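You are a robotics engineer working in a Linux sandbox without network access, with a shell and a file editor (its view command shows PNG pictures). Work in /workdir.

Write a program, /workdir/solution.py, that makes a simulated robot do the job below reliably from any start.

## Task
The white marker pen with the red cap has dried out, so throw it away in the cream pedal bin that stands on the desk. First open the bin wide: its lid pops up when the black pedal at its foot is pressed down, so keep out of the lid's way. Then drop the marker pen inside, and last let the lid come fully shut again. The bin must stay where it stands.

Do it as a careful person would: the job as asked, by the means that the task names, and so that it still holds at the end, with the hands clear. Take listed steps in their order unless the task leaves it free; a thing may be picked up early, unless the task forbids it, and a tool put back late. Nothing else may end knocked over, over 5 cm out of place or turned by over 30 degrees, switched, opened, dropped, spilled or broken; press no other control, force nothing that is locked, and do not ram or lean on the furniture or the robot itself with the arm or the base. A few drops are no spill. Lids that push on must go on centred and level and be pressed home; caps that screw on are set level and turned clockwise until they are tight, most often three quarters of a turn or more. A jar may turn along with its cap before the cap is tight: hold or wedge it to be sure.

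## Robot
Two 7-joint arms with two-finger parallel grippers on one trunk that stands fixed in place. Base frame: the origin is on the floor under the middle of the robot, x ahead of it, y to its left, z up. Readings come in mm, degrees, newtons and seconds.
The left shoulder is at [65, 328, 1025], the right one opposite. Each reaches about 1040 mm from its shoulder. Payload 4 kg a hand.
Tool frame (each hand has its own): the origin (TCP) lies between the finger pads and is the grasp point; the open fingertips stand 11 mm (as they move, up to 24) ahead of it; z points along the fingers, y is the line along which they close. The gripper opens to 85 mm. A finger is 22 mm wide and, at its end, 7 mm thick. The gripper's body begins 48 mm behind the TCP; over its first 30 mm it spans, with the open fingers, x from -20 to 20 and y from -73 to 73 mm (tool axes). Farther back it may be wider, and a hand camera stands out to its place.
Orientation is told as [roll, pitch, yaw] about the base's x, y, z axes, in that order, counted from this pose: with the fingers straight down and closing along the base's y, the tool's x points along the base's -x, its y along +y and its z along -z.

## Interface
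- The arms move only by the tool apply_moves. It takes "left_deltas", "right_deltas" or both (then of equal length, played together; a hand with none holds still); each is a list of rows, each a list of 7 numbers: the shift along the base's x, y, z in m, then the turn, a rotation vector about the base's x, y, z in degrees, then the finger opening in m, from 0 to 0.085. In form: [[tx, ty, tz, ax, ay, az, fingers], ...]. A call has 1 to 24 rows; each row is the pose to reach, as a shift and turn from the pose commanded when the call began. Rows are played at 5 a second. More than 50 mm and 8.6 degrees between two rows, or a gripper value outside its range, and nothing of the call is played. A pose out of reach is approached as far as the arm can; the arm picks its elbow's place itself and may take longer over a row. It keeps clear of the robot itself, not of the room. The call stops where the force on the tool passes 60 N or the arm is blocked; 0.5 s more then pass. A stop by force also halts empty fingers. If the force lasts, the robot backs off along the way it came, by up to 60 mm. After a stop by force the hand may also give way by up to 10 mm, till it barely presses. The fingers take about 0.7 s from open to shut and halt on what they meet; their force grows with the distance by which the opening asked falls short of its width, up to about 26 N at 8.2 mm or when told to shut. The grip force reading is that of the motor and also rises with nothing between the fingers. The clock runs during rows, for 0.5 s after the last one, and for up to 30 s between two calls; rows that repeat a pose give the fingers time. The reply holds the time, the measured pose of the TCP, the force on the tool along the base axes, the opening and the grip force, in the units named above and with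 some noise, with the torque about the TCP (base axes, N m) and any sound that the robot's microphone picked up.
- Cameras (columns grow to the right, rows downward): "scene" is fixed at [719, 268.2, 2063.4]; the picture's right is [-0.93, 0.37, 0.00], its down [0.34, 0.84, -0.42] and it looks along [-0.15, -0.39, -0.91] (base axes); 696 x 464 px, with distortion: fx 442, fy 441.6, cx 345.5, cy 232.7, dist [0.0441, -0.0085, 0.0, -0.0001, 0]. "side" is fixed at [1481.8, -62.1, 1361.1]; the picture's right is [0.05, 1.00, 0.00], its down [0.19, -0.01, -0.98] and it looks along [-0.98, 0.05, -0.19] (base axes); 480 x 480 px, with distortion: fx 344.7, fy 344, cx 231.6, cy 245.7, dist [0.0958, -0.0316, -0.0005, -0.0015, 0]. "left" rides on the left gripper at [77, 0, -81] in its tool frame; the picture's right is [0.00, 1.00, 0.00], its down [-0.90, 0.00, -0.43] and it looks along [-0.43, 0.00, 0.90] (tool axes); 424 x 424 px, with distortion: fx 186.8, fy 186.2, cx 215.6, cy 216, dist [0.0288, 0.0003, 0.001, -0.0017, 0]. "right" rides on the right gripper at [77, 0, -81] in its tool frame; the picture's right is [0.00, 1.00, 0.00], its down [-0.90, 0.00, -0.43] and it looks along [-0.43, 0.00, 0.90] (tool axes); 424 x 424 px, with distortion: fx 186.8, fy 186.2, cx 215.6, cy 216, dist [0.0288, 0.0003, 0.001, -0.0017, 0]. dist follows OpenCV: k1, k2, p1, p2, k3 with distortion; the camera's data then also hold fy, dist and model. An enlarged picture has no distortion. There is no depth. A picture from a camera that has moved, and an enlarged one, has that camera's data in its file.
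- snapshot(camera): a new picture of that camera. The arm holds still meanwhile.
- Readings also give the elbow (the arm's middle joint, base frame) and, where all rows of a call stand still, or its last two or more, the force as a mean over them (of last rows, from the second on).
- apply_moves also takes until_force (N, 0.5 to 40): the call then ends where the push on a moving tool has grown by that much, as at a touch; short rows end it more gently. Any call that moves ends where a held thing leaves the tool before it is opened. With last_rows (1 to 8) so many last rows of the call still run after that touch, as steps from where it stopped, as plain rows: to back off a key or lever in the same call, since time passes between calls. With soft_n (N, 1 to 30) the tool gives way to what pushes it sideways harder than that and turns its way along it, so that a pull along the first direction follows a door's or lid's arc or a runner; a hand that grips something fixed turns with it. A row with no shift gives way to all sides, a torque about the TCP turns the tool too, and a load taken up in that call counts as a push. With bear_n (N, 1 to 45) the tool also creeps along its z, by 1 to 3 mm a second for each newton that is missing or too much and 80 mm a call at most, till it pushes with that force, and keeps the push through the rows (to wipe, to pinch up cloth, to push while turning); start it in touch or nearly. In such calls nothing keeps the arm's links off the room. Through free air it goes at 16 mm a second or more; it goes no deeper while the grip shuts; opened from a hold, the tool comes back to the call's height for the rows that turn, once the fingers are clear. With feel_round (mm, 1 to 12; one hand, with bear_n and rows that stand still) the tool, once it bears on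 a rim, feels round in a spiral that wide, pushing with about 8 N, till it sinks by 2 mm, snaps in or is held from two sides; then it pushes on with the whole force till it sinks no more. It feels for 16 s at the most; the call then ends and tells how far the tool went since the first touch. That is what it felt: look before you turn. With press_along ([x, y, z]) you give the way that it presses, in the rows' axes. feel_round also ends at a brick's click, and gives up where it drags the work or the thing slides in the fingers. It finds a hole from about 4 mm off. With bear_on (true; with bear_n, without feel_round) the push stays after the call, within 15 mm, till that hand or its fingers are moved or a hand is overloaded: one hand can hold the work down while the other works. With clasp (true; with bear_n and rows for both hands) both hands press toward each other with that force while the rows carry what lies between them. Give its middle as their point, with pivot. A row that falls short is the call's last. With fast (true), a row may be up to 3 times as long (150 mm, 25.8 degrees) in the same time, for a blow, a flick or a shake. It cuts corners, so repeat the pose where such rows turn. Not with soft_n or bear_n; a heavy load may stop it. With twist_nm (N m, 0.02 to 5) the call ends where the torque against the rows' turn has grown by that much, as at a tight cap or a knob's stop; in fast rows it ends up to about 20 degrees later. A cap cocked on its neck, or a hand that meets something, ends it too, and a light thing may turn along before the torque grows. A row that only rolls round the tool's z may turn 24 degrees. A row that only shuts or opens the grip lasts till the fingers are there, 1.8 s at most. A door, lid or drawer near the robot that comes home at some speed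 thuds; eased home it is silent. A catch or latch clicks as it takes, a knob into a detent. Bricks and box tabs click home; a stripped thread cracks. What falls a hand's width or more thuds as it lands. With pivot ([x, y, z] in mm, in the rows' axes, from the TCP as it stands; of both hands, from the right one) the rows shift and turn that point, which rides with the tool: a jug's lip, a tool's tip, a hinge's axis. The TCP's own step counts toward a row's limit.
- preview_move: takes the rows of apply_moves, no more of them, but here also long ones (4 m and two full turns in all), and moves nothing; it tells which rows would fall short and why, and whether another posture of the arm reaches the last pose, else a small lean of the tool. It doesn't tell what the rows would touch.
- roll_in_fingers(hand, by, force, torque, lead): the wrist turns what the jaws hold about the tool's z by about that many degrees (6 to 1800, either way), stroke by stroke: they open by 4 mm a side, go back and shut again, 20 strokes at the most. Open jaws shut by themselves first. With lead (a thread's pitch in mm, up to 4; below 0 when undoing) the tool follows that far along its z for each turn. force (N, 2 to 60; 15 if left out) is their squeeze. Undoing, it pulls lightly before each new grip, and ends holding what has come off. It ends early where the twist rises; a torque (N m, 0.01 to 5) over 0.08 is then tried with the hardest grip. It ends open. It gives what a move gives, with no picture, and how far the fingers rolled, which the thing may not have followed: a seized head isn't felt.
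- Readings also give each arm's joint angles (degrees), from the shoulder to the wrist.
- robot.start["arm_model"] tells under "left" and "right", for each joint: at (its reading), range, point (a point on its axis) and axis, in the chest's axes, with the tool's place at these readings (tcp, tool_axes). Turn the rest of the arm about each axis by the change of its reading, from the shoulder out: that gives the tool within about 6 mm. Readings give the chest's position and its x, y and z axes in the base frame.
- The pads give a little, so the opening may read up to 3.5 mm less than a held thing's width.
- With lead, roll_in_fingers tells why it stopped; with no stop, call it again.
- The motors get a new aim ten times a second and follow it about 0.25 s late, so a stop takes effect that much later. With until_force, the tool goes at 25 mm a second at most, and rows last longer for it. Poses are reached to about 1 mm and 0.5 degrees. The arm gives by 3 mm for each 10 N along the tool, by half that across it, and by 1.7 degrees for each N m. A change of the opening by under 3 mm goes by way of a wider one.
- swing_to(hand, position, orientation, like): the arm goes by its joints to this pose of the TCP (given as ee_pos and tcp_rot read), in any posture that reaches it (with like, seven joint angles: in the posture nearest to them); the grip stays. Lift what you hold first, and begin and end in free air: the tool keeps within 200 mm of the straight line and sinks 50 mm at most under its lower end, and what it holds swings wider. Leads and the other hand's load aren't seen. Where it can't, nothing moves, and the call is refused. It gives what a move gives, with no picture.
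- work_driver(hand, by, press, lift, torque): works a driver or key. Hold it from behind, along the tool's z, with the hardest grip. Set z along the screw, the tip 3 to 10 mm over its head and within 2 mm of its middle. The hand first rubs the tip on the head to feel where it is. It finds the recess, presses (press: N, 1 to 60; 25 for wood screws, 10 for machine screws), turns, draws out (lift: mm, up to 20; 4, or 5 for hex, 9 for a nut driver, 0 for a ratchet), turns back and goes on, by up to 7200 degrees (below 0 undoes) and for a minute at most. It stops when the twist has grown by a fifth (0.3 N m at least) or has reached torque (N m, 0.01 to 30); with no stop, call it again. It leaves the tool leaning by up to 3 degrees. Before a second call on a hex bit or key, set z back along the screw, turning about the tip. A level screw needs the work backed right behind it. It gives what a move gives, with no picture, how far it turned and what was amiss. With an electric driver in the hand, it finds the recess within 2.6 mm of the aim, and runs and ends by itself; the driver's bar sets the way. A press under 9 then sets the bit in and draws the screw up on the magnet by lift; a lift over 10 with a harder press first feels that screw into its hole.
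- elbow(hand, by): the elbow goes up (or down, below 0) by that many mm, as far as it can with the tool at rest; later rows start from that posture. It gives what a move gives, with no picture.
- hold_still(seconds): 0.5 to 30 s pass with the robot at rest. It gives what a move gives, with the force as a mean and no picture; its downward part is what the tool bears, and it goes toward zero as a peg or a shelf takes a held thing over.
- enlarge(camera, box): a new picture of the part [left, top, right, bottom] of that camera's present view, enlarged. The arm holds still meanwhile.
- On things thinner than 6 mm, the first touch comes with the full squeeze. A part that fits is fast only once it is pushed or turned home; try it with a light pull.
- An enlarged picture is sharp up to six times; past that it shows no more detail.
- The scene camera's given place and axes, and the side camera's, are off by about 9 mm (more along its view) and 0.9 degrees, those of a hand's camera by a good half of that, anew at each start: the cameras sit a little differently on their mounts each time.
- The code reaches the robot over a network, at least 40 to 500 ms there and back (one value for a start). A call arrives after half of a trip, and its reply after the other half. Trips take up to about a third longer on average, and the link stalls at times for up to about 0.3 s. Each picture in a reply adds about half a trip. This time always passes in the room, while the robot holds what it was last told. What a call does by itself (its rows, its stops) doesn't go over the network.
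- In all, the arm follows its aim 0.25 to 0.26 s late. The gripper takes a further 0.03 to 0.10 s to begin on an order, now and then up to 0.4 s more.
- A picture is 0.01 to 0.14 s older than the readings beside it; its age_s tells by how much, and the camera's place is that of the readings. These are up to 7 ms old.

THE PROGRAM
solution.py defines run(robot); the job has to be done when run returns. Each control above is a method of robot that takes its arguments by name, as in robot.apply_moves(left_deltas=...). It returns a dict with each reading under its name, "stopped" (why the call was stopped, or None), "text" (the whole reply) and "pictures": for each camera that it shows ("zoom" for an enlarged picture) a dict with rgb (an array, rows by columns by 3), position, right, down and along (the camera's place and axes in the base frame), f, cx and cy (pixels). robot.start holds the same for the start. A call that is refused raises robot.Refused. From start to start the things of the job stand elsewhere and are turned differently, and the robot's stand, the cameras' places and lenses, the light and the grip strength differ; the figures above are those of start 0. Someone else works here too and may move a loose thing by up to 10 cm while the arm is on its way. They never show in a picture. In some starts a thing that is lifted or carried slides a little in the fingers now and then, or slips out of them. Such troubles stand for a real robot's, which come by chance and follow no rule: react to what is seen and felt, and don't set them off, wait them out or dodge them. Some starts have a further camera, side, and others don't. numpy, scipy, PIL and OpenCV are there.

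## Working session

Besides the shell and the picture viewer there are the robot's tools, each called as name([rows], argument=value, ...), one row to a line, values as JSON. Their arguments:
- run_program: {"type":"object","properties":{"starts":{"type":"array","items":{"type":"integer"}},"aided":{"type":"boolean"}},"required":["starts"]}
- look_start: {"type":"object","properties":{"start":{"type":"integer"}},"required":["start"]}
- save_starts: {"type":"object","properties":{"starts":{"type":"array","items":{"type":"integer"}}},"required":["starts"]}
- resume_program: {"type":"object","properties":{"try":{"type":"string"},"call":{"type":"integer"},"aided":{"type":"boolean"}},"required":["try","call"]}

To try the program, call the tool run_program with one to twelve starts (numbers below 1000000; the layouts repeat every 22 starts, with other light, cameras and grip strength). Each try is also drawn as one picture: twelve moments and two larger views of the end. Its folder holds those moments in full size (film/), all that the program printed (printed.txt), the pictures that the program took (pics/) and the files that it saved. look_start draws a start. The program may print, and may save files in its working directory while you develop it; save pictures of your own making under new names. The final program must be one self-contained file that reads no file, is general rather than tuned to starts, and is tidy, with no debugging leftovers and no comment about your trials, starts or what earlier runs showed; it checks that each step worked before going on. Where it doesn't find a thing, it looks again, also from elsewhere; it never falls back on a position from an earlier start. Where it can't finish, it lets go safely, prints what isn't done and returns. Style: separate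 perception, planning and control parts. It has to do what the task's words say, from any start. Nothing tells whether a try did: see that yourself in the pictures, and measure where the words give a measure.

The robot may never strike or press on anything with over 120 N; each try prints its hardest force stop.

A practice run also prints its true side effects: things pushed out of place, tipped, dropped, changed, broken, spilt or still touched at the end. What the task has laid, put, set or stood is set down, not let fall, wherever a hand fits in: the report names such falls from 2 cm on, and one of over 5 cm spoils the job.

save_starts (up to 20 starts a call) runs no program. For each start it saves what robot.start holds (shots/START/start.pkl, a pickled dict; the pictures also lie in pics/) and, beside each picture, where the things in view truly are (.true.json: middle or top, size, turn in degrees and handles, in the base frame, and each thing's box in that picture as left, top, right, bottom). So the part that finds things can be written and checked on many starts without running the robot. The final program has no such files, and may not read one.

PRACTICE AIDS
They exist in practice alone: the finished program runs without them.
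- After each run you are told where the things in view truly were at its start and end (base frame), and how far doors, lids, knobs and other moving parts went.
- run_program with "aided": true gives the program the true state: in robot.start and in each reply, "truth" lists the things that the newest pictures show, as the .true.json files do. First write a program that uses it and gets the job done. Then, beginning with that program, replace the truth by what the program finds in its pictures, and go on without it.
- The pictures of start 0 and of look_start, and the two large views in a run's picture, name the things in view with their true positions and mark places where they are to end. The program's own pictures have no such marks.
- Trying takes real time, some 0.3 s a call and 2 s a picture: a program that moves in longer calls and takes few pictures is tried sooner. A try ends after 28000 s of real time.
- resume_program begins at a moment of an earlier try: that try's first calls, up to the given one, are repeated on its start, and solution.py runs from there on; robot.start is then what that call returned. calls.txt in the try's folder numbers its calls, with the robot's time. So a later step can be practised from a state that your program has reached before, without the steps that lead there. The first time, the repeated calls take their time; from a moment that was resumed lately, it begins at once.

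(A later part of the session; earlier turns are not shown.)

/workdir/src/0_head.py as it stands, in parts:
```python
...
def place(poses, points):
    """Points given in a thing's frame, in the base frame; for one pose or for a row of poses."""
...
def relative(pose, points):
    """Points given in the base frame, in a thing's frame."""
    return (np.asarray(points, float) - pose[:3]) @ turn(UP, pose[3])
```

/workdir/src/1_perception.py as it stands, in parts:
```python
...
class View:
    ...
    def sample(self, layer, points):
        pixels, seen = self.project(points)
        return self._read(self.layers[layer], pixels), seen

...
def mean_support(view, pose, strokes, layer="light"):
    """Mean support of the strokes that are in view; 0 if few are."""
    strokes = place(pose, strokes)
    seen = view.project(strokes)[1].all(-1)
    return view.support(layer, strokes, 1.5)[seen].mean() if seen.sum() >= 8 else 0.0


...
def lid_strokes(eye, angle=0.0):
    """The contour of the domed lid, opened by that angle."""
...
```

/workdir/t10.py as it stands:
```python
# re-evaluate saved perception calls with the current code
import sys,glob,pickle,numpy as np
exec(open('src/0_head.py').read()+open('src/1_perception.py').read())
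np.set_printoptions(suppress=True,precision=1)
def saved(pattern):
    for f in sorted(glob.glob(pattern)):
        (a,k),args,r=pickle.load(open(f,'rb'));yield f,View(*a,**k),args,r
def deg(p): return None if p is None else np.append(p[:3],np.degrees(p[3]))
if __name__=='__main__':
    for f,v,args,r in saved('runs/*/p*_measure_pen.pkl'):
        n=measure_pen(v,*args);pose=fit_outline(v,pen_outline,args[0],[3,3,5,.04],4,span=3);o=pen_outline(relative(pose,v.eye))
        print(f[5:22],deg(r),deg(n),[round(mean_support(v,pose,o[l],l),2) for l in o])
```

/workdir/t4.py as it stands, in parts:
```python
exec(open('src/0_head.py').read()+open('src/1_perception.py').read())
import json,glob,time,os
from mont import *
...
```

```bash
cd /workdir && cat > t21.py <<'EOF'
from t10 import *
A=np.radians(np.arange(-3,96));d=np.degrees(A)
def inside(v,pose,a):
    c=lid_strokes(relative(pose,v.eye),a)[:,0];m=c.mean(0);pts=np.vstack([m+(c-m)*k for k in(.3,.6,.85)])
    l,seen=v.sample('light',place(pose,pts));return round(float(np.median(l[seen])),2) if seen.any() else None
R=[];S=[]
for f,v,args,r in saved('runs/01[0-9]*/p*_lid_angle.pkl'):
    eye=relative(args[0],v.eye);fits=np.array([mean_support(v,args[0],lid_strokes(eye,a)) for a in A])
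    if v.opening is None: R.append((inside(v,args[0],1.19),inside(v,args[0],0.),inside(v,args[0],.3),round(fits[d>=55].max(),2),round(fits[d<55].max(),2)))
    elif not f.startswith(('runs/010','runs/011')): S.append((inside(v,args[0],0.),round(fits.max(),2)))
R=np.array(R,float);S=np.array(S,float);np.set_printoptions(precision=2)
print(np.nanmin(R,0),np.nanmedian(R,0),np.nanmax(R,0));print(S.min(0),np.median(S,0),S.max(0))
EOF
python t21.py & sed -i 's/for s in sorted(int(x) for x in os.listdir(.shots.)):/for s in map(int,sys.argv[1:]):/; s/^import json,glob,time,os/import json,glob,time,os,sys/' t4.py; python t4.py $(seq 40 99) | cut -c1-120; wait
```

```text
[ 0.46  0.06  0.05  0.36 -0.02] [0.75 0.1  0.1  0.64 0.19] [0.94 0.77 0.76 0.76 0.56]
[0.79 0.58] [0.95 0.79] [1.   0.83]Traceback (most recent call last):
  File "/workdir/t4.py", line 22, in <module>
    print(s,err(b,B),'%.2f'%mean_support(v,b,lid_strokes(relative(b,v.eye))),'ev %.1f/%.1f'%(e[~far].max(),e[far].max()),err(p,P),p is not None and '%.2f'%pen_likeness(v,p[None])[0],'%.1fs %.1fs'%(t1-t,time.time()-t1))
                                                                                                                                                           ~~~~~~~~~~~~^^^^^^^^^^^
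TypeError: pen_likeness() missing 1 required positional argument: 'red_part'
```

```bash
cd /workdir && wc -l src/*.py solution.py && cat build.sh && cat src/0_head.py && cat src/1_perception.py
```

```text
    65 src/0_head.py
   356 src/1_perception.py
   394 src/2_planning.py
   452 src/3_control.py
    61 src/9_debug.py
  1267 solution.py
  2595 total
#!/bin/bash
cd /workdir
cat src/0_head.py src/1_perception.py src/2_planning.py src/3_control.py > solution.py
[ "$1" = dev ] && cat src/9_debug.py >> solution.py
python -c "import ast;ast.parse(open('solution.py').read())" && wc -l solution.py
"""Throw the white marker pen with the red cap into the cream pedal bin.

One hand fetches the pen. The other holds the pedal down while the pen is dropped in, and then
eases the lid shut.

Lengths are in mm, angles in radians and places in the base frame. The pose of a thing is
[x, y, z, yaw]. The bin's origin is the middle of its foot and its x points to the pedal. The pen's
origin is its middle and its x points to the cap. The pose of a hand is (position, rotation matrix).
"""
import itertools
from dataclasses import dataclass, replace

import cv2
import numpy as np
from scipy import ndimage
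from scipy.spatial.transform import Rotation

HANDS = ("left", "right")
UP = np.array([0.0, 0.0, 1.0])
FINGERS_DOWN = np.diag([-1.0, 1.0, -1.0])
CAMERA_IN_TOOL = np.array([77.0, 0.0, -81.0])
CAMERA_LEAN = np.radians(25.5)
FINGER_BOX = (156, 205, 276, 325)
WIDE_OPEN = 85.0

BIN_RADIUS = 125.0
RIM_HEIGHT = 345.0
HINGE = np.array([-125.0, 0.0, 349.0])
LID_PROFILE = np.array([[124.5, 0.0], [124.0, 7.0], [118.0, 16.0], [100.0, 24.0], [60.0, 30.0]])
PEDAL_MIDDLE = np.array([151.0, 0.0, 44.0])
PEDAL_HALF_SIZE = np.array([24.0, 46.0])
PEDAL_TRAVEL = 29.0

PEN_RADIUS = 9.0
PEN_AXIS = np.outer(np.linspace(-1, 1, 9), [64.0, 0.0, 0.0])
PEN_TAIL, PEN_WHITE, PEN_CAP = (-65.5, -62.0), (-60.0, 20.0), (26.0, 60.0)


def unit(vector):
    vector = np.asarray(vector, float)
    return vector / np.linalg.norm(vector, axis=-1, keepdims=True)


def turn(axis, angle):
    return Rotation.from_rotvec(unit(axis) * angle).as_matrix()


def heading(yaw):
    return np.stack([np.cos(yaw), np.sin(yaw), np.zeros_like(yaw)], -1)


def place(poses, points):
    """Points given in a thing's frame, in the base frame; for one pose or for a row of poses."""
    poses, points = np.asarray(poses, float), np.asarray(points, float)
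    x, y, z, yaw = poses.T.reshape((4,) + poses.shape[:-1] + (1,) * (points.ndim - 1))
    a, b, c = np.moveaxis(points, -1, 0)
    cos, sin = np.cos(yaw), np.sin(yaw)
    return np.stack([x + cos * a - sin * b, y + sin * a + cos * b, z + c], -1)


def relative(pose, points):
    """Points given in the base frame, in a thing's frame."""
    return (np.asarray(points, float) - pose[:3]) @ turn(UP, pose[3])


# --------------------------------------------------------------------------------------------------
# Perception
# --------------------------------------------------------------------------------------------------

class View:
    """A picture with its camera. For a hand's camera, `opening` tells where the fingers hide it."""

    CLEAR_STEP = {"light": 0.08, "tint": 0.12, "red": 0.4, "white": 0.4}

    def __init__(self, picture, shift=0.0, opening=None):
        self.eye = np.array(picture["position"], float) + shift
        self.axes = Rotation.from_matrix([picture["right"], picture["down"], picture["along"]]).as_matrix()
        self.focal = np.array([picture["f"], picture.get("fy") or picture["f"]], float)
        self.centre = np.array([picture["cx"], picture["cy"]], float)
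        self.dist = np.zeros(5) if picture.get("dist") is None else np.array(picture["dist"], float)
        self.opening = opening
        rgb = np.asarray(picture["rgb"], np.float32)
        red, green, blue = np.moveaxis(np.log(rgb + 20), -1, 0)
        self.size = np.array(red.shape[::-1])
        tint = np.maximum(red - blue, blue - red - 0.3)
        self.layers = {"light": rgb.mean(2) / 255, "red": red - np.maximum(green, blue), "white": blue,
                       "tint": tint}
        self._slopes = {}

    def project(self, points):
        """Pixels of the points, and which of them are in view."""
        x, y, depth = np.moveaxis((points - self.eye) @ self.axes.T, -1, 0)
        x, y = x / np.maximum(depth, 1), y / np.maximum(depth, 1)
        r2 = np.minimum(x * x + y * y, 3)
        k1, k2, p1, p2, k3 = self.dist
        gain = 1 + r2 * (k1 + r2 * (k2 + r2 * k3))
        pixels = self.centre + self.focal * np.stack([x * gain + 2 * p1 * x * y + p2 * (r2 + 2 * x * x),
                                                      y * gain + 2 * p2 * x * y + p1 * (r2 + 2 * y * y)], -1)
        seen = (depth > 1) & ((pixels > 1) & (pixels < self.size - 2)).all(-1)
        if self.opening is not None:
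            aside = np.abs(x) - self.opening / 228
            seen &= (y < 0.11 + 0.6 * np.maximum(aside - 0.11, 0)) | ((y < 0.8) & (aside < -0.035))
        return pixels, seen

    def on_level(self, pixels, height):
        """Where the rays through the pixels meet a level plane; rays that miss it are left out."""
        matrix = np.vstack([np.column_stack([np.diag(self.focal), self.centre]), UP])
        flat = cv2.undistortPoints(np.array(pixels, float).reshape(-1, 1, 2), matrix, self.dist)[:, 0]
        rays = np.column_stack([flat, np.ones(len(flat))]) @ self.axes
        rays = rays[rays[:, 2] < -0.1]
        return self.eye + rays * (height - self.eye[2]) / rays[:, 2:]

    @staticmethod
    def _read(image, pixels):
        return ndimage.map_coordinates(image, [pixels[..., 1], pixels[..., 0]], order=1, mode="nearest")

    def sample(self, layer, points):
        pixels, seen = self.project(points)
        return self._read(self.layers[layer], pixels), seen

    def support(self, layer, strokes, blur):
        """How well each stroke lies on an edge that rises to its left: -1 to 1, and 0 if unseen."""
        blur = 0.5 * round(2 * float(np.clip(blur, 1, 12)))
        if (layer, blur) not in self._slopes:
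            self._slopes[layer, blur] = [2.5 * blur * ndimage.gaussian_filter(self.layers[layer], blur, order)
                                         for order in ((0, 1), (1, 0))]
        ends, seen = self.project(strokes)
        way = ends[..., 1, :] - ends[..., 0, :]
        way /= np.linalg.norm(way, axis=-1, keepdims=True) + 1e-9
        across, down = (self._read(slope, ends.mean(-2)) for slope in self._slopes[layer, blur])
        rise = across * way[..., 1] - down * way[..., 0]
        return seen.all(-1) * rise / (np.abs(rise) + self.CLEAR_STEP[layer])


def strokes_along(corners, spacing):
    """Short strokes (start, end) along a line of corners."""
    corners = np.asarray(corners, float)
    points = [np.linspace(a, b, max(1, round(np.linalg.norm(b - a) / spacing)), endpoint=False)
              for a, b in zip(corners, corners[1:])]
    points = np.vstack(points + [corners[-1:]])
    return np.stack([points[:-1], points[1:]], 1)


def circle(radius, height, count=60):
    angles = np.linspace(0, 2 * np.pi, count + 1)
    return strokes_along(radius * heading(angles) + height * UP, np.inf)


def fit_outline(view, outline, pose, steps, rounds, span=2):
    """The pose near the given one at which a thing's outline lies best on the picture's edges.

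    outline(eye) gives {layer: strokes} in the thing's frame. The search grid is halved each round.
    """
    pose, steps = np.array(pose, float), np.array(steps, float)
    for _ in range(rounds):
        grid = [np.arange(-span, span + 1) * step if step else [0.0] for step in steps]
        poses = pose + np.array(list(itertools.product(*grid)))
        total = np.zeros(len(poses))
        for layer, strokes in outline(relative(pose, view.eye)).items():
            if len(strokes):
                distance = np.linalg.norm(place(pose, strokes) - view.eye, axis=-1).mean()
                blur = 0.6 * steps[:3].max() * view.focal[0] / distance
                total += view.support(layer, place(poses, strokes), blur).sum(1)
        if total.max() > 0:
            pose = poses[total.argmax()]
        steps, span = steps / 2, 2
    return pose


def mean_support(view, pose, strokes, layer="light"):
    """Mean support of the strokes that are in view; 0 if few are."""
    strokes = place(pose, strokes)
    seen = view.project(strokes)[1].all(-1)
    return view.support(layer, strokes, 1.5)[seen].mean() if seen.sum() >= 8 else 0.0


def camera_offset(picture, position, rotation):
    """Where a hand's camera really sits (tool axes), from the sides of its shut finger pads."""
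    in_tool = dict(picture, position=(picture["position"] - position) @ rotation,
                   **{axis: picture[axis] @ rotation for axis in ("right", "down", "along")})
    edges = ([[0.8, 24], [0.8, -10.3], [5.8, -10.3], [5.8, 16]], [[-5.8, 24], [5.8, 24]],
             [[-5.8, 16], [-5.8, -10.3], [-0.8, -10.3], [-0.8, 24]])
    pads = np.vstack([strokes_along([[11, y, z] for y, z in edge], 1.5) for edge in edges])
    view = View(in_tool)
    pose = fit_outline(view, lambda eye: {"light": pads}, np.zeros(4), [1.6, 1.6, 2.4, 0], 4, span=9)
    return -pose[:3] if mean_support(view, pose, pads) > 0.25 else None


def unhidden(strokes, eye):
    """The strokes that the bin's own body does not hide."""
    middle = strokes.mean(1)
    ray = eye - middle
    nearest = -(middle[:, :2] * ray[:, :2]).sum(1) / (ray[:, :2] ** 2).sum(1)
    to_top = np.where(ray[:, 2] > 1, (HINGE[2] - middle[:, 2]) / np.maximum(ray[:, 2], 1), 1)
    passing = middle + np.clip(nearest, 0, np.clip(to_top, 0, 1))[:, None] * ray
    return strokes[np.hypot(passing[:, 0], passing[:, 1]) > BIN_RADIUS - 4]


def lid_strokes(eye, angle=0.0):
    """The contour of the domed lid, opened by that angle."""
    swing = turn([0, -1, 0], angle)
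    eye = (eye - HINGE) @ swing - [BIN_RADIUS, 0, 0]
    outward = heading(np.linspace(0, 2 * np.pi, 61))
    sight = eye - BIN_RADIUS * outward
    normals = np.column_stack([sight[:, 2], -(sight * outward).sum(1)]) * (1 if eye[2] > 0 else -1)
    radius, height = LID_PROFILE[(normals @ LID_PROFILE.T).argmax(1)].T
    points = radius[:, None] * outward + height[:, None] * UP + [BIN_RADIUS, 0, 0]
    return strokes_along((points if eye[2] > 0 else points[::-1]) @ swing.T + HINGE, np.inf)


def body_strokes(eye):
    """The borders of the bin's two black rings, and the flanks of its cream body."""
    rings = np.vstack([circle(123, 335)[:, ::-1], circle(123, 22), circle(125, 1, 30)[:, ::-1]])
    facing = np.arctan2(eye[1], eye[0])
    aside = np.arccos(min(1.0, 122 / np.hypot(eye[0], eye[1])))
    left, right = 122 * heading(facing - aside), 122 * heading(facing + aside)
    return np.vstack([unhidden(rings, eye), strokes_along([left + 330 * UP, left + 30 * UP], 25),
                      strokes_along([right + 30 * UP, right + 330 * UP], 25)])


def pedal_strokes(eye):
    corners = [[-1, 0.85], [-0.7, 1], [0.7, 1], [1, 0.85], [1, -0.85], [0.7, -1], [-0.7, -1], [-1, -0.85]]
    corners = np.array(corners) * PEDAL_HALF_SIZE
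    towards_eye = (corners * (eye - PEDAL_MIDDLE)[:2]).sum(1) > 0
    points = np.column_stack([corners, np.where(towards_eye, -7.0, -2.0)]) + PEDAL_MIDDLE
    return unhidden(strokes_along(points, 5), eye)


def tab_strokes():
    return strokes_along([[127, 37, 352], [146, 37, 352], [146, -37, 352], [127, -37, 352]], 5)


def round_outline(eye):
    return {"light": np.vstack([lid_strokes(eye), body_strokes(eye)])}


def bin_outline(eye):
    return dict(round_outline(eye), tint=pedal_strokes(eye))


def foot_outline(eye):
    return {"light": body_strokes(eye), "tint": pedal_strokes(eye)}


def pedal_evidence(view, pose, yaws):
    """For each yaw of the bin, how clearly the picture shows the pedal and the lid's tab there."""
    evidence = []
    for yaw in yaws:
        turned = np.append(pose[:3], yaw)
        parts = (pedal_strokes(relative(turned, view.eye)), tab_strokes())
        evidence.append(sum(view.support("tint", place(turned, part), 1.5).sum() * weight
                            for part, weight in zip(parts, (1.0, 1.5)) if len(part)))
    return np.array(evidence)


def lid_candidates(view, count=4):
    """Bin poses at which a picture from above shows a bright, smooth disc of the lid's size."""
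    cell = 6.0
    x, y = np.meshgrid(np.arange(-100, 1300, cell), np.arange(-1100, 1100, cell), indexing="ij")
    a, b = np.meshgrid(*[np.arange(-24, 25) * cell] * 2, indexing="ij")
    radius = np.hypot(a, b) + 1e-9
    ring = np.exp(-0.5 * ((radius - BIN_RADIUS) / 4) ** 2)
    ring, disc = ring / ring.sum(), (radius < 105) / (radius < 105).sum()
    found = []
    for desk in np.arange(600.0, 901.0, 30.0):
        light, seen = view.sample("light", np.stack([x, y, np.full_like(x, desk + HINGE[2])], -1))
        light = ndimage.gaussian_filter(light.astype(float), 0.8)
        slope_x, slope_y = np.gradient(light)
        steep = np.hypot(slope_x, slope_y)
        edge = -sum(cv2.filter2D(seen * slope / (steep + 0.02), -1, ring * way / radius)
                    for slope, way in ((slope_x, a), (slope_y, b)))
        score = edge * cv2.filter2D(seen * light / (1 + steep / 0.02), -1, disc)
        peaks = np.argwhere((score == ndimage.maximum_filter(score, 25)) & (score > 0.05))
        found += [(score[i, j], np.array([x[i, j], y[i, j], desk, 0.0])) for i, j in peaks]
    return [pose for _, pose in sorted(found, key=lambda item: -item[0])[:count]]


def find_bin(view):
    """The pose of the shut bin in a picture from above, or None."""
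    poses = [fit_outline(view, round_outline, pose, [4, 4, 10, 0], 3) for pose in lid_candidates(view)]
    fits = [mean_support(view, pose, lid_strokes(relative(pose, view.eye))) for pose in poses]
    if not poses or max(fits) < 0.4:
        return None
    pose = poses[int(np.argmax(fits))]
    yaws = np.radians(np.arange(-180, 180, 2))
    pose[3] = yaws[pedal_evidence(view, pose, yaws).argmax()]
    return pose


def measure_bin(view, guess):
    """The bin's pose from a nearer picture of all of it, and whether that shows the pedal; or None."""
    pose = fit_outline(view, round_outline, guess, [16, 16, 16, 0], 3, span=4)
    yaws = guess[3] + np.radians(np.arange(-180, 180, 2))
    pose[3] = yaws[pedal_evidence(view, pose, yaws).argmax()]
    pose = fit_outline(view, bin_outline, pose, [2, 2, 2, 0.02], 3)
    eye = relative(pose, view.eye)
    if mean_support(view, pose, round_outline(eye)["light"]) < 0.3:
        return None
    return pose, mean_support(view, pose, pedal_strokes(eye), "tint") > 0.35


def measure_pedal(view, guess):
    """The bin's pose from a close picture of its pedal, or None."""
    pose = fit_outline(view, foot_outline, guess, [4, 4, 0, 0.03], 3, span=3)
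    return pose if mean_support(view, pose, pedal_strokes(relative(pose, view.eye)), "tint") > 0.35 else None


def lid_angle(view, pose):
    """How far the lid stands open, or None if the picture does not show it."""
    eye = relative(pose, view.eye)
    angles = np.radians(np.arange(-3, 96))
    fits = [mean_support(view, pose, lid_strokes(eye, angle)) for angle in angles]
    return angles[int(np.argmax(fits))] if max(fits) > 0.25 else None


def pen_outline(eye):
    """The pen's red cap and white barrel, as seen from the eye."""
    facing = unit(eye * [0, 1, 1])
    side = np.cross(facing, [1, 0, 0])

    def band(first, last, radius):
        first, last = np.array([first, 0, 0]), np.array([last, 0, 0])
        return [strokes_along([first - radius * side, last - radius * side], 5),
                strokes_along([last + radius * side, first + radius * side], 5)]

    def border(x):
        return strokes_along([[x, 0, 0] + 8 * facing + way * side for way in (5, -5)], 1.5)

    low, high = PEN_WHITE
    return {"red": np.vstack(band(high + 3, 62, 9.7) + [border(high), border(low)[:, ::-1]]),
            "white": np.vstack(band(low + 2, high - 2, PEN_RADIUS) + [border(low), border(high)[:, ::-1]])}


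def pen_likeness(view, poses, red_part):
    """0 to 1: a red strip (the cap or the tail) in line with a white one, both set off on all sides.

    A side or end that is out of view counts as half found, but some of both strips must show.
    """
    end, barrel = np.linspace(*red_part, 6), np.linspace(-54, 14, 8)
    past_red, past_white = (77, -74) if red_part == PEN_CAP else (-77, 32)

    def strip(layer, xs, y):
        points = np.column_stack([xs, np.full(len(xs), y), np.zeros(len(xs))])
        values, seen = view.sample(layer, place(poses, points))
        return np.where(seen, values, np.nan)

    def clearness(contrast, if_unseen):
        count = np.isfinite(contrast).sum(1)
        return (np.nansum(np.tanh(contrast).clip(0, 1), 1) + 0.2 * if_unseen) / (count + 0.2)

    red = np.fmax.reduce([strip("red", end, y) for y in (-4, 0, 4)])
    white = strip("white", barrel, 0)
    contrasts = [(red - strip("red", end, y)) / 0.5 for y in (-16, 16)]
    contrasts += [(white - strip("white", barrel, y)) / 0.3 for y in (-16, 16)]
    contrasts += [(red - strip("red", [past_red], 0)) / 0.5, (white - strip("white", [past_white], 0)) / 0.3]
    parts = [clearness(contrast, 0.6) for contrast in contrasts]
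    parts.append(clearness((red - strip("red", barrel[:1:-1], 0)) / 0.5, 0.0))
    shown = (np.isfinite(red).sum(1) >= 3) & (np.isfinite(white).sum(1) >= 4)
    return shown * np.prod(parts, 0) ** 0.5


def red_blobs(view):
    """Pixel centres of the red patches in the picture."""
    red = ndimage.gaussian_filter(view.layers["red"], 0.8)
    centres = []
    for level in (0.35, 0.6):
        _, _, stats, middles = cv2.connectedComponentsWithStats(np.uint8(red > np.median(red) + level))
        centres += list(middles[1:][stats[1:, cv2.CC_STAT_AREA] >= 8])
    return centres


def barrel_fits(view, pose):
    return mean_support(view, pose, pen_outline(relative(pose, view.eye))["white"], "white") > 0.4


def pen_candidates(view, level):
    """Poses of pen-like things, the likeliest first. A raised pen or a hidden cap is less likely."""
    blobs = red_blobs(view)
    yaws = np.radians(np.arange(-180, 180, 4))
    found = []
    for raised, red_part in itertools.product((0, 30), (PEN_CAP, PEN_TAIL)) if blobs else ():
        trust = (0.8 if raised else 1.0) * (1.0 if red_part == PEN_CAP else 0.7)
        offsets = (32, 38, 44, 50) if red_part == PEN_CAP else (-64,)
        for spot in view.on_level(blobs, level + raised + PEN_RADIUS):
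            poses = np.vstack([np.column_stack([spot - offset * heading(yaws), yaws]) for offset in offsets])
            scores = trust * pen_likeness(view, poses, red_part)
            found.append((scores.max(), poses[scores.argmax()]))
    return [pose for score, pose in sorted(found, key=lambda item: -item[0]) if score > 0.4]


def find_pen(view, level):
    """The pose of the pen where it lies on a surface of that height or on something low, or None."""
    poses = (fit_outline(view, pen_outline, pose, [2, 2, 0, 0.03], 3, span=3) for pose in pen_candidates(view, level))
    return next((pose for pose in poses if barrel_fits(view, pose)), None)


def measure_pen(view, guess):
    """The pen's pose from a close picture, or None."""
    pose = fit_outline(view, pen_outline, guess, [3, 3, 5, 0.04], 4, span=3)
    if not barrel_fits(view, pose):
        return None
    pose[2] = max(pose[2], guess[2])
    return pose


def pen_distance(first, second):
    """How far any part of the pen lies apart in two poses."""
    return np.linalg.norm((place(first, PEN_AXIS) - place(second, PEN_AXIS))[:, :2], axis=1).max()


def pen_in_bin(view, pose):
    """Whether a picture into the open bin shows the red cap on its dark floor."""
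    a, b = np.meshgrid(*[np.arange(-112.0, 113.0, 4.0)] * 2)
    floor = np.stack([a, b, np.full_like(a, 25.0)], -1)[np.hypot(a, b) < 112]
    eye = relative(pose, view.eye)
    at_rim = floor + (eye - floor) * (RIM_HEIGHT - 25) / (eye[2] - 25)
    red, seen = view.sample("red", place(pose, floor))
    red = red[seen & (np.hypot(at_rim[:, 0], at_rim[:, 1]) < 112)]
    return len(red) > 200 and (red > np.median(red) + 0.35).sum() >= 12
```

```bash
cd /workdir && cat src/2_planning.py
```

```text
# --------------------------------------------------------------------------------------------------
# Planning
# --------------------------------------------------------------------------------------------------

GRASP_OPENING = 32.0
FINGERTIP = 23.5
SWING_GAP = 28.0
LINE_GAP = 4.0
LID_SHUT, LID_OPEN, LID_MOVING = np.radians([[0, 0], [62, 94], [0, 94]])
JOINT_WEIGHTS = np.array([1.0, 1.0, 0.8, 0.7, 0.5, 0.5, 0.3])

# Balls that cover the arm: from joint, to joint, share of the way, radius.
ARM_BALLS = np.array([[0, 1, -0.7, 50], [0, 1, 0.1, 52], [1, 3, 0, 72], [1, 3, 0.2, 62], [1, 3, 0.4, 52],
                      [1, 3, 0.6, 52], [1, 3, 0.8, 62], [3, 5, 0, 72], [3, 5, 0.25, 58], [3, 5, 0.5, 46],
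                      [3, 5, 0.75, 52], [3, 5, 1, 64], [5, 6, 0.4, 50], [5, 6, 0.8, 48]])
UPPER_ARM, WRIST = 6, 11
# Balls that cover the hand, in tool axes: x, y, z, radius, share of the fingers' travel.
HAND_BALLS = np.array([[0, 0, -130, 46, 0], [0, 0, -92, 42, 0], [80, 0, -92, 32, 0], [48, 0, -115, 24, 0],
                       [58, 26, -158, 28, 0], [58, -26, -158, 28, 0], [-38, 0, -105, 28, 0],
                       [0, 42, -74, 24, 0.2], [0, -42, -74, 24, -0.2], [0, 22, -42, 22, 0.7],
                       [0, -22, -42, 22, -0.7], [0, 6, -12, 14, 1], [0, -6, -12, 14, -1],
                       [0, 1, 13, 13, 1], [0, -1, 13, 13, -1]])
# Balls that cover the robot's mast and head.
MAST_BALLS = np.array([[-50, 0, z, 45] for z in range(780, 1500, 60)] + [[-25, y, 1540, 90] for y in (-35, 35)])


class Arm:
    """The kinematics of one arm, for many postures at once."""

    def __init__(self, start, hand):
        model = start["arm_model"][hand]
        origin, chest = np.array(start["chest position"]), np.array(start["chest axes"]).T
        self.hand = hand
        self.home = np.radians(model["at"])
        self.low, self.high = np.radians(model["range"]).T
        self.points = np.array(model["point"]) @ chest.T + origin
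        self.axes = unit(np.array(model["axis"]) @ chest.T)
        self.tcp = chest @ model["tcp"] + origin
        self.tool = Rotation.from_matrix(chest @ np.array(model["tool_axes"]).T).as_matrix()

    def forward(self, postures):
        """The tool's position and rotation, and a point on and the direction of each joint's axis."""
        angles = (np.atleast_2d(postures) - self.home)[..., None, None]
        rotation, shift = np.tile(np.eye(3), (len(angles), 1, 1)), 0.0
        points, axes = [], []
        for point, axis, angle in zip(self.points, self.axes, angles.swapaxes(0, 1)):
            points.append(rotation @ point + shift)
            axes.append(rotation @ axis)
            skew = np.cross(np.eye(3), axis)
            rotation = rotation @ (np.eye(3) + np.sin(angle) * skew + (1 - np.cos(angle)) * (skew @ skew))
            shift = points[-1] - rotation @ point
        return rotation @ self.tcp + shift, rotation @ self.tool, np.stack(points, 1), np.stack(axes, 1)

    def pose(self, posture):
        position, rotation, _, _ = self.forward(posture)
        return position[0], rotation[0]

    def solve(self, positions, rotations, postures, rounds):
        """Postures near the given ones that put the tool at the poses, and which of them do."""
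        for _ in range(rounds):
            position, rotation, points, axes = self.forward(postures)
            error = np.hstack([(positions - position) / 300,
                               Rotation.from_matrix(rotations @ rotation.swapaxes(1, 2)).as_rotvec()])
            jacobian = np.concatenate([np.cross(axes, position[:, None] - points) / 300, axes], 2)
            gram = jacobian.swapaxes(1, 2) @ jacobian + 0.002 * np.eye(6)
            step = (jacobian @ np.linalg.solve(gram, error[..., None]))[..., 0]
            step /= np.maximum(1, np.abs(step).max(1, keepdims=True) / 0.4)
            postures = np.clip(postures + step, self.low + 0.1, self.high - 0.1)
        return postures, np.linalg.norm(error, axis=1) < 0.004

    def balls(self, postures, opening, load=None):
        """Centres and radii of balls that cover the arm, the hand and its load (points in tool axes)."""
        position, rotation, points, _ = self.forward(postures)
        first, second = points[:, ARM_BALLS[:, 0].astype(int)], points[:, ARM_BALLS[:, 1].astype(int)]
        in_tool = HAND_BALLS[:, :3] + np.outer(HAND_BALLS[:, 4], [0, opening / 2, 0])
        radii = np.append(ARM_BALLS[:, 3], HAND_BALLS[:, 3])
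        if load is not None:
            in_tool, radii = np.vstack([in_tool, load]), np.append(radii, [PEN_RADIUS + 5] * len(load))
        return np.concatenate([first + (second - first) * ARM_BALLS[:, 2:3],
                               position[:, None] + in_tool @ rotation.swapaxes(1, 2)], 1), radii

    def strain(self, postures):
        """Grows near the joints' ends, and with a stretched or low elbow."""
        slack = np.minimum(postures - self.low, self.high - postures)
        elbow_height = self.forward(postures)[2][:, 3, 2] - self.points[1, 2]
        return ((1.5 * np.clip(1 - slack / 0.45, 0, 1) ** 2).sum(1) + np.clip(0.6 - elbow_height / 250, 0, 3)
                + 20 * np.clip(1 - np.abs(postures[:, 3]) / 0.6, 0, 1) ** 2)


@dataclass(frozen=True)
class Room:
    """What a moving arm has to keep clear of."""
    bin_pose: np.ndarray
    opening: float                  # of the moving hand
    load: np.ndarray = None         # points of what that hand holds, in tool axes
    lid: np.ndarray = None          # the range of angles that the lid may have; shut if None
    other_arm: tuple = None         # centres and radii of its balls
    free_spots: tuple = ()          # places on the desk that are known to be free of clutter
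    doubt: float = 0.0              # how far the bin may be from where it is thought to be
    avoid_pedal: bool = True

    def gaps(self, arm, postures):
        """For each posture and each ball of the arm, the distance to the nearest obstacle."""
        centres, radii = arm.balls(postures, self.opening, self.load)
        gaps = np.minimum(self._to_bin(relative(self.bin_pose, centres)) - self.doubt,
                          self._over_desk(centres, radii)) - radii
        gaps = np.minimum(gaps, self._to_balls(centres, MAST_BALLS[:, :3], MAST_BALLS[:, 3]) - radii)
        if self.other_arm is not None:
            gaps = np.minimum(gaps, self._to_balls(centres, *self.other_arm) - radii - 25)
        own = self._to_balls(centres[:, WRIST:], centres[:, :UPPER_ARM], radii[:UPPER_ARM]) - radii[WRIST:]
        gaps[:, WRIST:] = np.minimum(gaps[:, WRIST:], own)
        gaps = np.minimum(gaps, np.minimum(centres[..., 0] + 330, 1750 - centres[..., 2]) - radii)
        return gaps[:, 3:]

    @staticmethod
    def _to_balls(points, centres, radii):
        squares = ((points ** 2).sum(-1)[..., None] + (centres ** 2).sum(-1)[..., None, :]
                   - 2 * points @ centres.swapaxes(-1, -2))
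        return (np.sqrt(np.maximum(squares, 0)) - radii).min(-1)

    def _over_desk(self, centres, radii):
        """Clutter may stand anywhere but near the free spots, and tall things beyond those and the bin."""
        away = np.full(centres.shape[:2], 1e3)
        for spot in self.free_spots:
            away = np.minimum(away, np.linalg.norm(centres[..., :2] - spot[:2], axis=-1))
        slim = radii < 15
        clutter = np.clip(0.5 * (away - np.where(slim, 150, 45)), np.where(slim, -35, 0), 110)
        farthest = max(np.hypot(*spot[:2]) for spot in (self.bin_pose, *self.free_spots))
        tall = np.clip(4 * (np.hypot(centres[..., 0], centres[..., 1]) - farthest - 140), 0, 400)
        return centres[..., 2] - self.bin_pose[2] - clutter - tall

    def _to_bin(self, points):
        def distance(*beyond):
            beyond = np.array(beyond)
            return np.linalg.norm(np.maximum(beyond, 0), axis=0) + np.minimum(beyond.max(0), 0)

        x, y, z = np.moveaxis(points, -1, 0)
        radius = np.hypot(x, y)
        lid = LID_SHUT if self.lid is None else self.lid
        depth = 70 if lid[0] > 0 else 0
        parts = [distance(np.abs(radius - BIN_RADIUS + 4) - 4, z - RIM_HEIGHT),
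                 distance(radius - BIN_RADIUS, z - RIM_HEIGHT + depth)]
        if self.avoid_pedal:
            parts.append(distance(np.abs(x - PEDAL_MIDDLE[0]) - PEDAL_HALF_SIZE[0],
                                  np.abs(y) - PEDAL_HALF_SIZE[1], z - PEDAL_MIDDLE[2]))
        x, z = x - HINGE[0], z - HINGE[2]
        angle = np.clip(np.arctan2(z, x), *lid)
        along, over = x * np.cos(angle) + z * np.sin(angle), z * np.cos(angle) - x * np.sin(angle)
        parts.append(distance(np.hypot(along - BIN_RADIUS, y) - BIN_RADIUS - 2, np.abs(over - 15) - 17))
        parts.append(distance(np.abs(along - 255) - 18, np.abs(y) - 38, np.abs(over - 3) - 4))
        return np.min(parts, 0)


@dataclass
class Option:
    """A way to do a step: the arm swings to the first pose and goes on through the others in lines."""
    poses: list
    cost: float = 0.0
    choice: tuple = ()
    postures: np.ndarray = None


def travel(first, second):
    return (np.abs(first - second) * JOINT_WEIGHTS).sum(-1)


def crowding(gaps):
    return np.exp(-np.clip(gaps, 0, None) / 20).sum(-1)


def rank_options(arm, now, options, room, line_room=None, then=()):
    """Distinct ways for the arm to follow an option clear of the room, best first.

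    `then` holds the ways of the next step, to one of which it should not be far.
    """
    rng = np.random.default_rng(0)
    seeds = np.vstack([now, now + rng.normal(0, 0.45, (9, 7)), rng.uniform(arm.low, arm.high, (14, 7))])
    seeds[10:, 3] = 1.4
    index = np.repeat(np.arange(len(options)), len(seeds))
    track = np.tile(seeds, (len(options), 1))[:, None]
    cost = np.array([option.cost for option in options])[index]
    positions, rotations = (np.array([[pose[k] for pose in option.poses] for option in options]) for k in (0, 1))
    last = positions.shape[1] - 1
    for k in range(last, -1, -1):
        if not len(index):
            return []
        found, good = arm.solve(positions[index, k], rotations[index, k], track[:, 0], 36 if k == last else 14)
        gaps = (line_room if k and line_room else room).gaps(arm, found)
        good &= gaps.min(1) > (LINE_GAP if k else SWING_GAP)
        if k < last:
            good &= np.abs(found - track[:, 0]).max(1) < 0.9
            good &= (line_room or room).gaps(arm, (found + track[:, 0]) / 2).min(1) > LINE_GAP
        cost = cost + (arm.strain(found) + crowding(gaps)) * 1.5 / (last + 1)
        track = np.concatenate([found[:, None], track], 1) if k < last else found[:, None]
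        index, track, cost = index[good], track[good], cost[good]
    if then:
        cost = cost + np.min([after.cost + 0.6 * travel(track[:, 0], after.postures[0]) for after in then], 0)
    total, ranked = cost + (0.25 if room.load is None else 0.5) * travel(track[:, 0], now), []
    while len(ranked) < 20 and np.isfinite(total).any():
        best = total.argmin()
        ranked.append(replace(options[index[best]], cost=cost[best], postures=track[best]))
        total[travel(track[:, 0], track[best, 0]) < 1.0] = np.inf
    return ranked


def plan_path(arm, start, goal, room):
    """Postures between which the arm can go by its joints, clear of the room; or None."""
    rng = np.random.default_rng(0)
    ends = np.array([start, goal])
    needed = np.minimum(SWING_GAP - 3, room.gaps(arm, ends).min(0) - 2)
    lowest = arm.forward(ends)[0][:, 2].min() - 20
    shares = np.linspace(0, 1, int(np.clip(travel(start, goal) * 4, 5, 22)))[:, None]

    def rate(vias):
        corners = np.concatenate([np.tile(start, (len(vias), 1, 1)), vias, np.tile(goal, (len(vias), 1, 1))], 1)
        postures = (corners[:, :-1, None] + np.diff(corners, axis=1)[:, :, None] * shares).reshape(-1, 7)
        tool = arm.forward(postures)[0].reshape(len(vias), -1, 3)
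        gaps = room.gaps(arm, postures)
        fault = np.maximum(needed - gaps, 0).max(1).reshape(len(vias), -1) + np.maximum(lowest - tool[..., 2], 0)
        length = (np.linalg.norm(np.diff(corners, axis=1) * JOINT_WEIGHTS, axis=2).sum(1)
                  + np.linalg.norm(np.diff(tool, axis=1), axis=2).sum(1) / 200)
        return length + (fault.max(1) > 0) * 5 + 0.3 * fault.mean(1), fault.max(1) == 0

    best = np.linspace(start, goal, 4)[1:3]
    if rate(best[None])[1][0]:
        return [goal]
    for spread in (0.7, 0.5, 0.4, 0.3, 0.3, 0.2, 0.2, 0.12, 0.08):
        noise = rng.normal(0, 1, (48, 1, 7)) + 0.6 * rng.normal(0, 1, (48, 2, 7))
        vias = np.clip(best + noise * np.linspace(0, spread, 48)[:, None, None], arm.low + 0.1, arm.high - 0.1)
        cost, clear = rate(vias)
        best, found = vias[cost.argmin()], clear[cost.argmin()]
    return [*best, goal] if found else None


def pointing(bearing, dip, roll=0.0):
    """The tool's rotation with the wrist at that bearing from the fingers, which dip below the level."""
    z = -heading(bearing) * np.cos(dip) - UP * np.sin(dip)
    x = -heading(bearing) * np.sin(dip) + UP * np.cos(dip)
    return turn(z, roll) @ np.column_stack([x, np.cross(z, x), z])


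def camera_pose(eye, target, roll=0.0):
    """The tool's pose with which its camera looks from the eye at the target."""
    back = unit(eye - target)
    rotation = pointing(np.arctan2(back[1], back[0]), np.arcsin(back[2]) - CAMERA_LEAN)
    rotation = turn(back, roll) @ rotation
    return eye - rotation @ CAMERA_IN_TOOL, rotation


def lowest_corner(rotation, opening):
    """The way from the TCP to the middle of the fingertips' lowest edge or corner."""
    corners = np.array([[x, y, FINGERTIP] for x in (-11, 11) for y in (-opening / 2 - 6, opening / 2 + 6)])
    corners = corners @ rotation.T
    return corners[corners[:, 2] < corners[:, 2].min() + 0.5].mean(0)


def lookout_poses(start_pose):
    """Poses well above a hand's start pose from which its camera looks ahead and to either side."""
    ahead = turn([0, 1, 0], -0.5) @ FINGERS_DOWN
    return [(start_pose[0] + 230 * UP, turn(UP, yaw) @ ahead) for yaw in (0, 0.7, -0.7)]


def bin_view_options(bin_pose, bearings):
    """Poses from which a hand's camera sees all of the bin, at these bearings from its pedal."""
    target = place(bin_pose, [25, 0, 10])
    return [Option([camera_pose(place(bin_pose, distance * heading(bearing) + height * UP), target, roll)],
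                   abs(abs(bearing) - 1.05) + abs(roll) + abs(distance - 350) / 200 + abs(height - 480) / 200)
            for bearing in bearings for distance in (300, 350, 420) for height in (480, 560)
            for roll in (-0.5, 0, 0.5)]


def desk_view_options(spot):
    """Poses from which a hand's camera sees a spot on the desk from well above, clear of the fingers."""
    options = []
    for bearing, dip in itertools.product(np.radians(np.arange(0, 360, 30)), np.radians([45, 58, 72])):
        eye = spot + 380 * (np.cos(dip) * heading(bearing) + np.sin(dip) * UP)
        options.append(Option([camera_pose(eye, spot + 100 * heading(bearing))], -dip))
    return options


def grasp_poses(pen_pose, rotation, along):
    """Over the pen for a look, just over it, and round it with the fingertips near the desk."""
    grasp = place(pen_pose, [along, 0, 0])
    grasp[2] += 1.5 - PEN_RADIUS - lowest_corner(rotation, GRASP_OPENING)[2]
    grasp -= rotation[:, 2] * (pen_pose[2] - grasp[2]) / rotation[2, 2] * [1, 1, 0] * 0.8
    look = grasp + 70 * UP - rotation @ [30, 0, 45]
    return [(look, rotation), (grasp + 32 * UP, rotation), (grasp, rotation)]


def grasp_options(pen_pose, failed=()):
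    """Grasps across the pen's barrel, from straight above or leaning, rather not where one has failed."""
    slants = np.radians([[0, 0], [-14, 0], [14, 0], [-14, 13], [14, -13]])
    options = []
    for flip, lean, (roll, skew), along in itertools.product((0, np.pi), np.radians([-15, 0, 15, 30, 45]),
                                                             slants, (0, -35, 40)):
        bearing = pen_pose[3] + flip + skew
        rotation = turn(heading(bearing), roll) @ pointing(bearing, np.pi / 2 - lean)
        camera_far_side = max(0.0, rotation[:2, 0] @ unit(pen_pose[:2]))
        cost = 1.5 * lean ** 2 + 8 * (abs(roll) + abs(skew)) + abs(along) / 25 + 0.4 * camera_far_side
        poses = grasp_poses(pen_pose, rotation, along)
        cost += 4 * sum(np.linalg.norm((poses[-1][0] - spot)[:2]) < 22 for spot in failed)
        options.append(Option(poses, cost, (rotation, along)))
    return options


def way_from_under_pedal(bin_pose, pen_pose):
    """The shift along the desk that frees a pen lying partly under the pedal; zero if it lies free."""
    x, y, _ = (relative(bin_pose, place(pen_pose, PEN_AXIS)) - PEDAL_MIDDLE).T
    depth, width = PEDAL_HALF_SIZE + PEN_RADIUS + 5
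    return np.max((depth - x)[(np.abs(y) < width) & (x > -2 * depth)], initial=0.0) * heading(bin_pose[3])


def shifted(poses, way):
    return [(position + way, rotation) for position, rotation in poses]


def press_poses(bin_pose, rotation):
    """Over the pedal for a look, with the fingertips on its nearer half, and with the pedal down."""
    aside = -24 * rotation[:, 2] @ heading(bin_pose[3] + np.pi / 2)
    touch = place(bin_pose, PEDAL_MIDDLE + [3, aside, 0]) - lowest_corner(rotation, 0)
    over = touch + 40 * UP + 25 * heading(bin_pose[3]) - 90 * rotation[:, 2]
    return [(over, rotation), (touch, rotation), (touch - PEDAL_TRAVEL * UP, rotation)]


def press_options(bin_pose):
    """Ways to press the pedal with shut fingers that lean away from the bin."""
    return [Option(press_poses(bin_pose, pointing(bin_pose[3] + bearing, dip, roll)),
                   2 * abs(dip - 0.75) + 0.6 * abs(roll))
            for bearing in np.radians(np.arange(-90, 91, 10)) for dip in np.radians([34, 43, 52])
            for roll in np.radians([-45, -22, 0, 22, 45])]


def drop_options(bin_pose):
    """Ways into the bin's mouth: from outside the lid's sweep, over the rim, and down to it."""
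    options = []
    for bearing, dip, height in itertools.product(np.radians(np.arange(-120, 121, 15)),
                                                  np.radians([10, 25, 40, 55]), (0, 45)):
        rotation = pointing(bin_pose[3] + bearing, dip)
        mouth = np.array([22, 0, RIM_HEIGHT + height])
        outside = [290, 0, RIM_HEIGHT + 105]
        way = place(bin_pose, [outside, [40, 0, RIM_HEIGHT + 90], mouth])
        options.append(Option([(point, rotation) for point in way], abs(dip - 0.75) + height / 45))
    return options


def waiting_options(bin_pose, pose):
    """Places over the desk, rather low ones, where the pen is out of the other hand's way to the pedal."""
    rotations = [pose[1]] + [pointing(bin_pose[3] + bearing, dip)
                             for bearing in np.radians([-90, -45, 0, 45, 90]) for dip in np.radians([45, 75])]
    options = [Option([(pose[0] + 50 * UP, pose[1])], 4.5)]
    for ahead, height, rotation in itertools.product((290, 340, 390, 460), (190, 300, 450), rotations):
        options.append(Option([(place(bin_pose, [ahead, 0, height]), rotation)], height / 70 + ahead / 120))
    return options


def pen_points(pen_pose, hand_pose):
    """Points along the pen, in the axes of the tool that takes it at this pose."""
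    return (place(pen_pose, PEN_AXIS) - hand_pose[0]) @ hand_pose[1]


def joined(arm, postures, opening, load=None):
    """The balls of an arm in several postures, as one obstacle."""
    centres, radii = arm.balls(postures, opening, load)
    return centres.reshape(-1, 3), np.tile(radii, len(centres))


def plan_press_and_drop(presser, carrier, postures, bin_pose, load):
    """A press, and the drops for which it leaves room; or None."""
    room = Room(bin_pose, 0.0, lid=LID_MOVING, free_spots=(place(bin_pose, PEDAL_MIDDLE),), avoid_pedal=False)
    for press in rank_options(presser, postures[presser.hand], press_options(bin_pose), room)[:6]:
        room = Room(bin_pose, WIDE_OPEN, load, LID_MOVING, joined(presser, press.postures[-1], 0.0))
        drops = rank_options(carrier, postures[carrier.hand], drop_options(bin_pose), room,
                             replace(room, lid=LID_OPEN))
        if drops:
            return press, drops
    return None


def nearer_hand_first(arms, pose):
    return sorted(HANDS, key=lambda hand: np.linalg.norm(arms[hand].points[1] - pose[:3]))


def choose_roles(arms, postures, bin_pose, pen_pose):
    """The hand for the pen (the nearer one if it can), the hand for the pedal, and the drops; or None."""
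    room = Room(bin_pose, GRASP_OPENING, free_spots=(pen_pose,))
    for carrier, presser in itertools.permutations(nearer_hand_first(arms, pen_pose)):
        grasps = rank_options(arms[carrier], postures[carrier], grasp_options(pen_pose), room)
        plan = grasps and plan_press_and_drop(arms[presser], arms[carrier], postures, bin_pose,
                                              pen_points(pen_pose, grasps[0].poses[-1]))
        if plan:
            return carrier, presser, plan[1]
    return None
```

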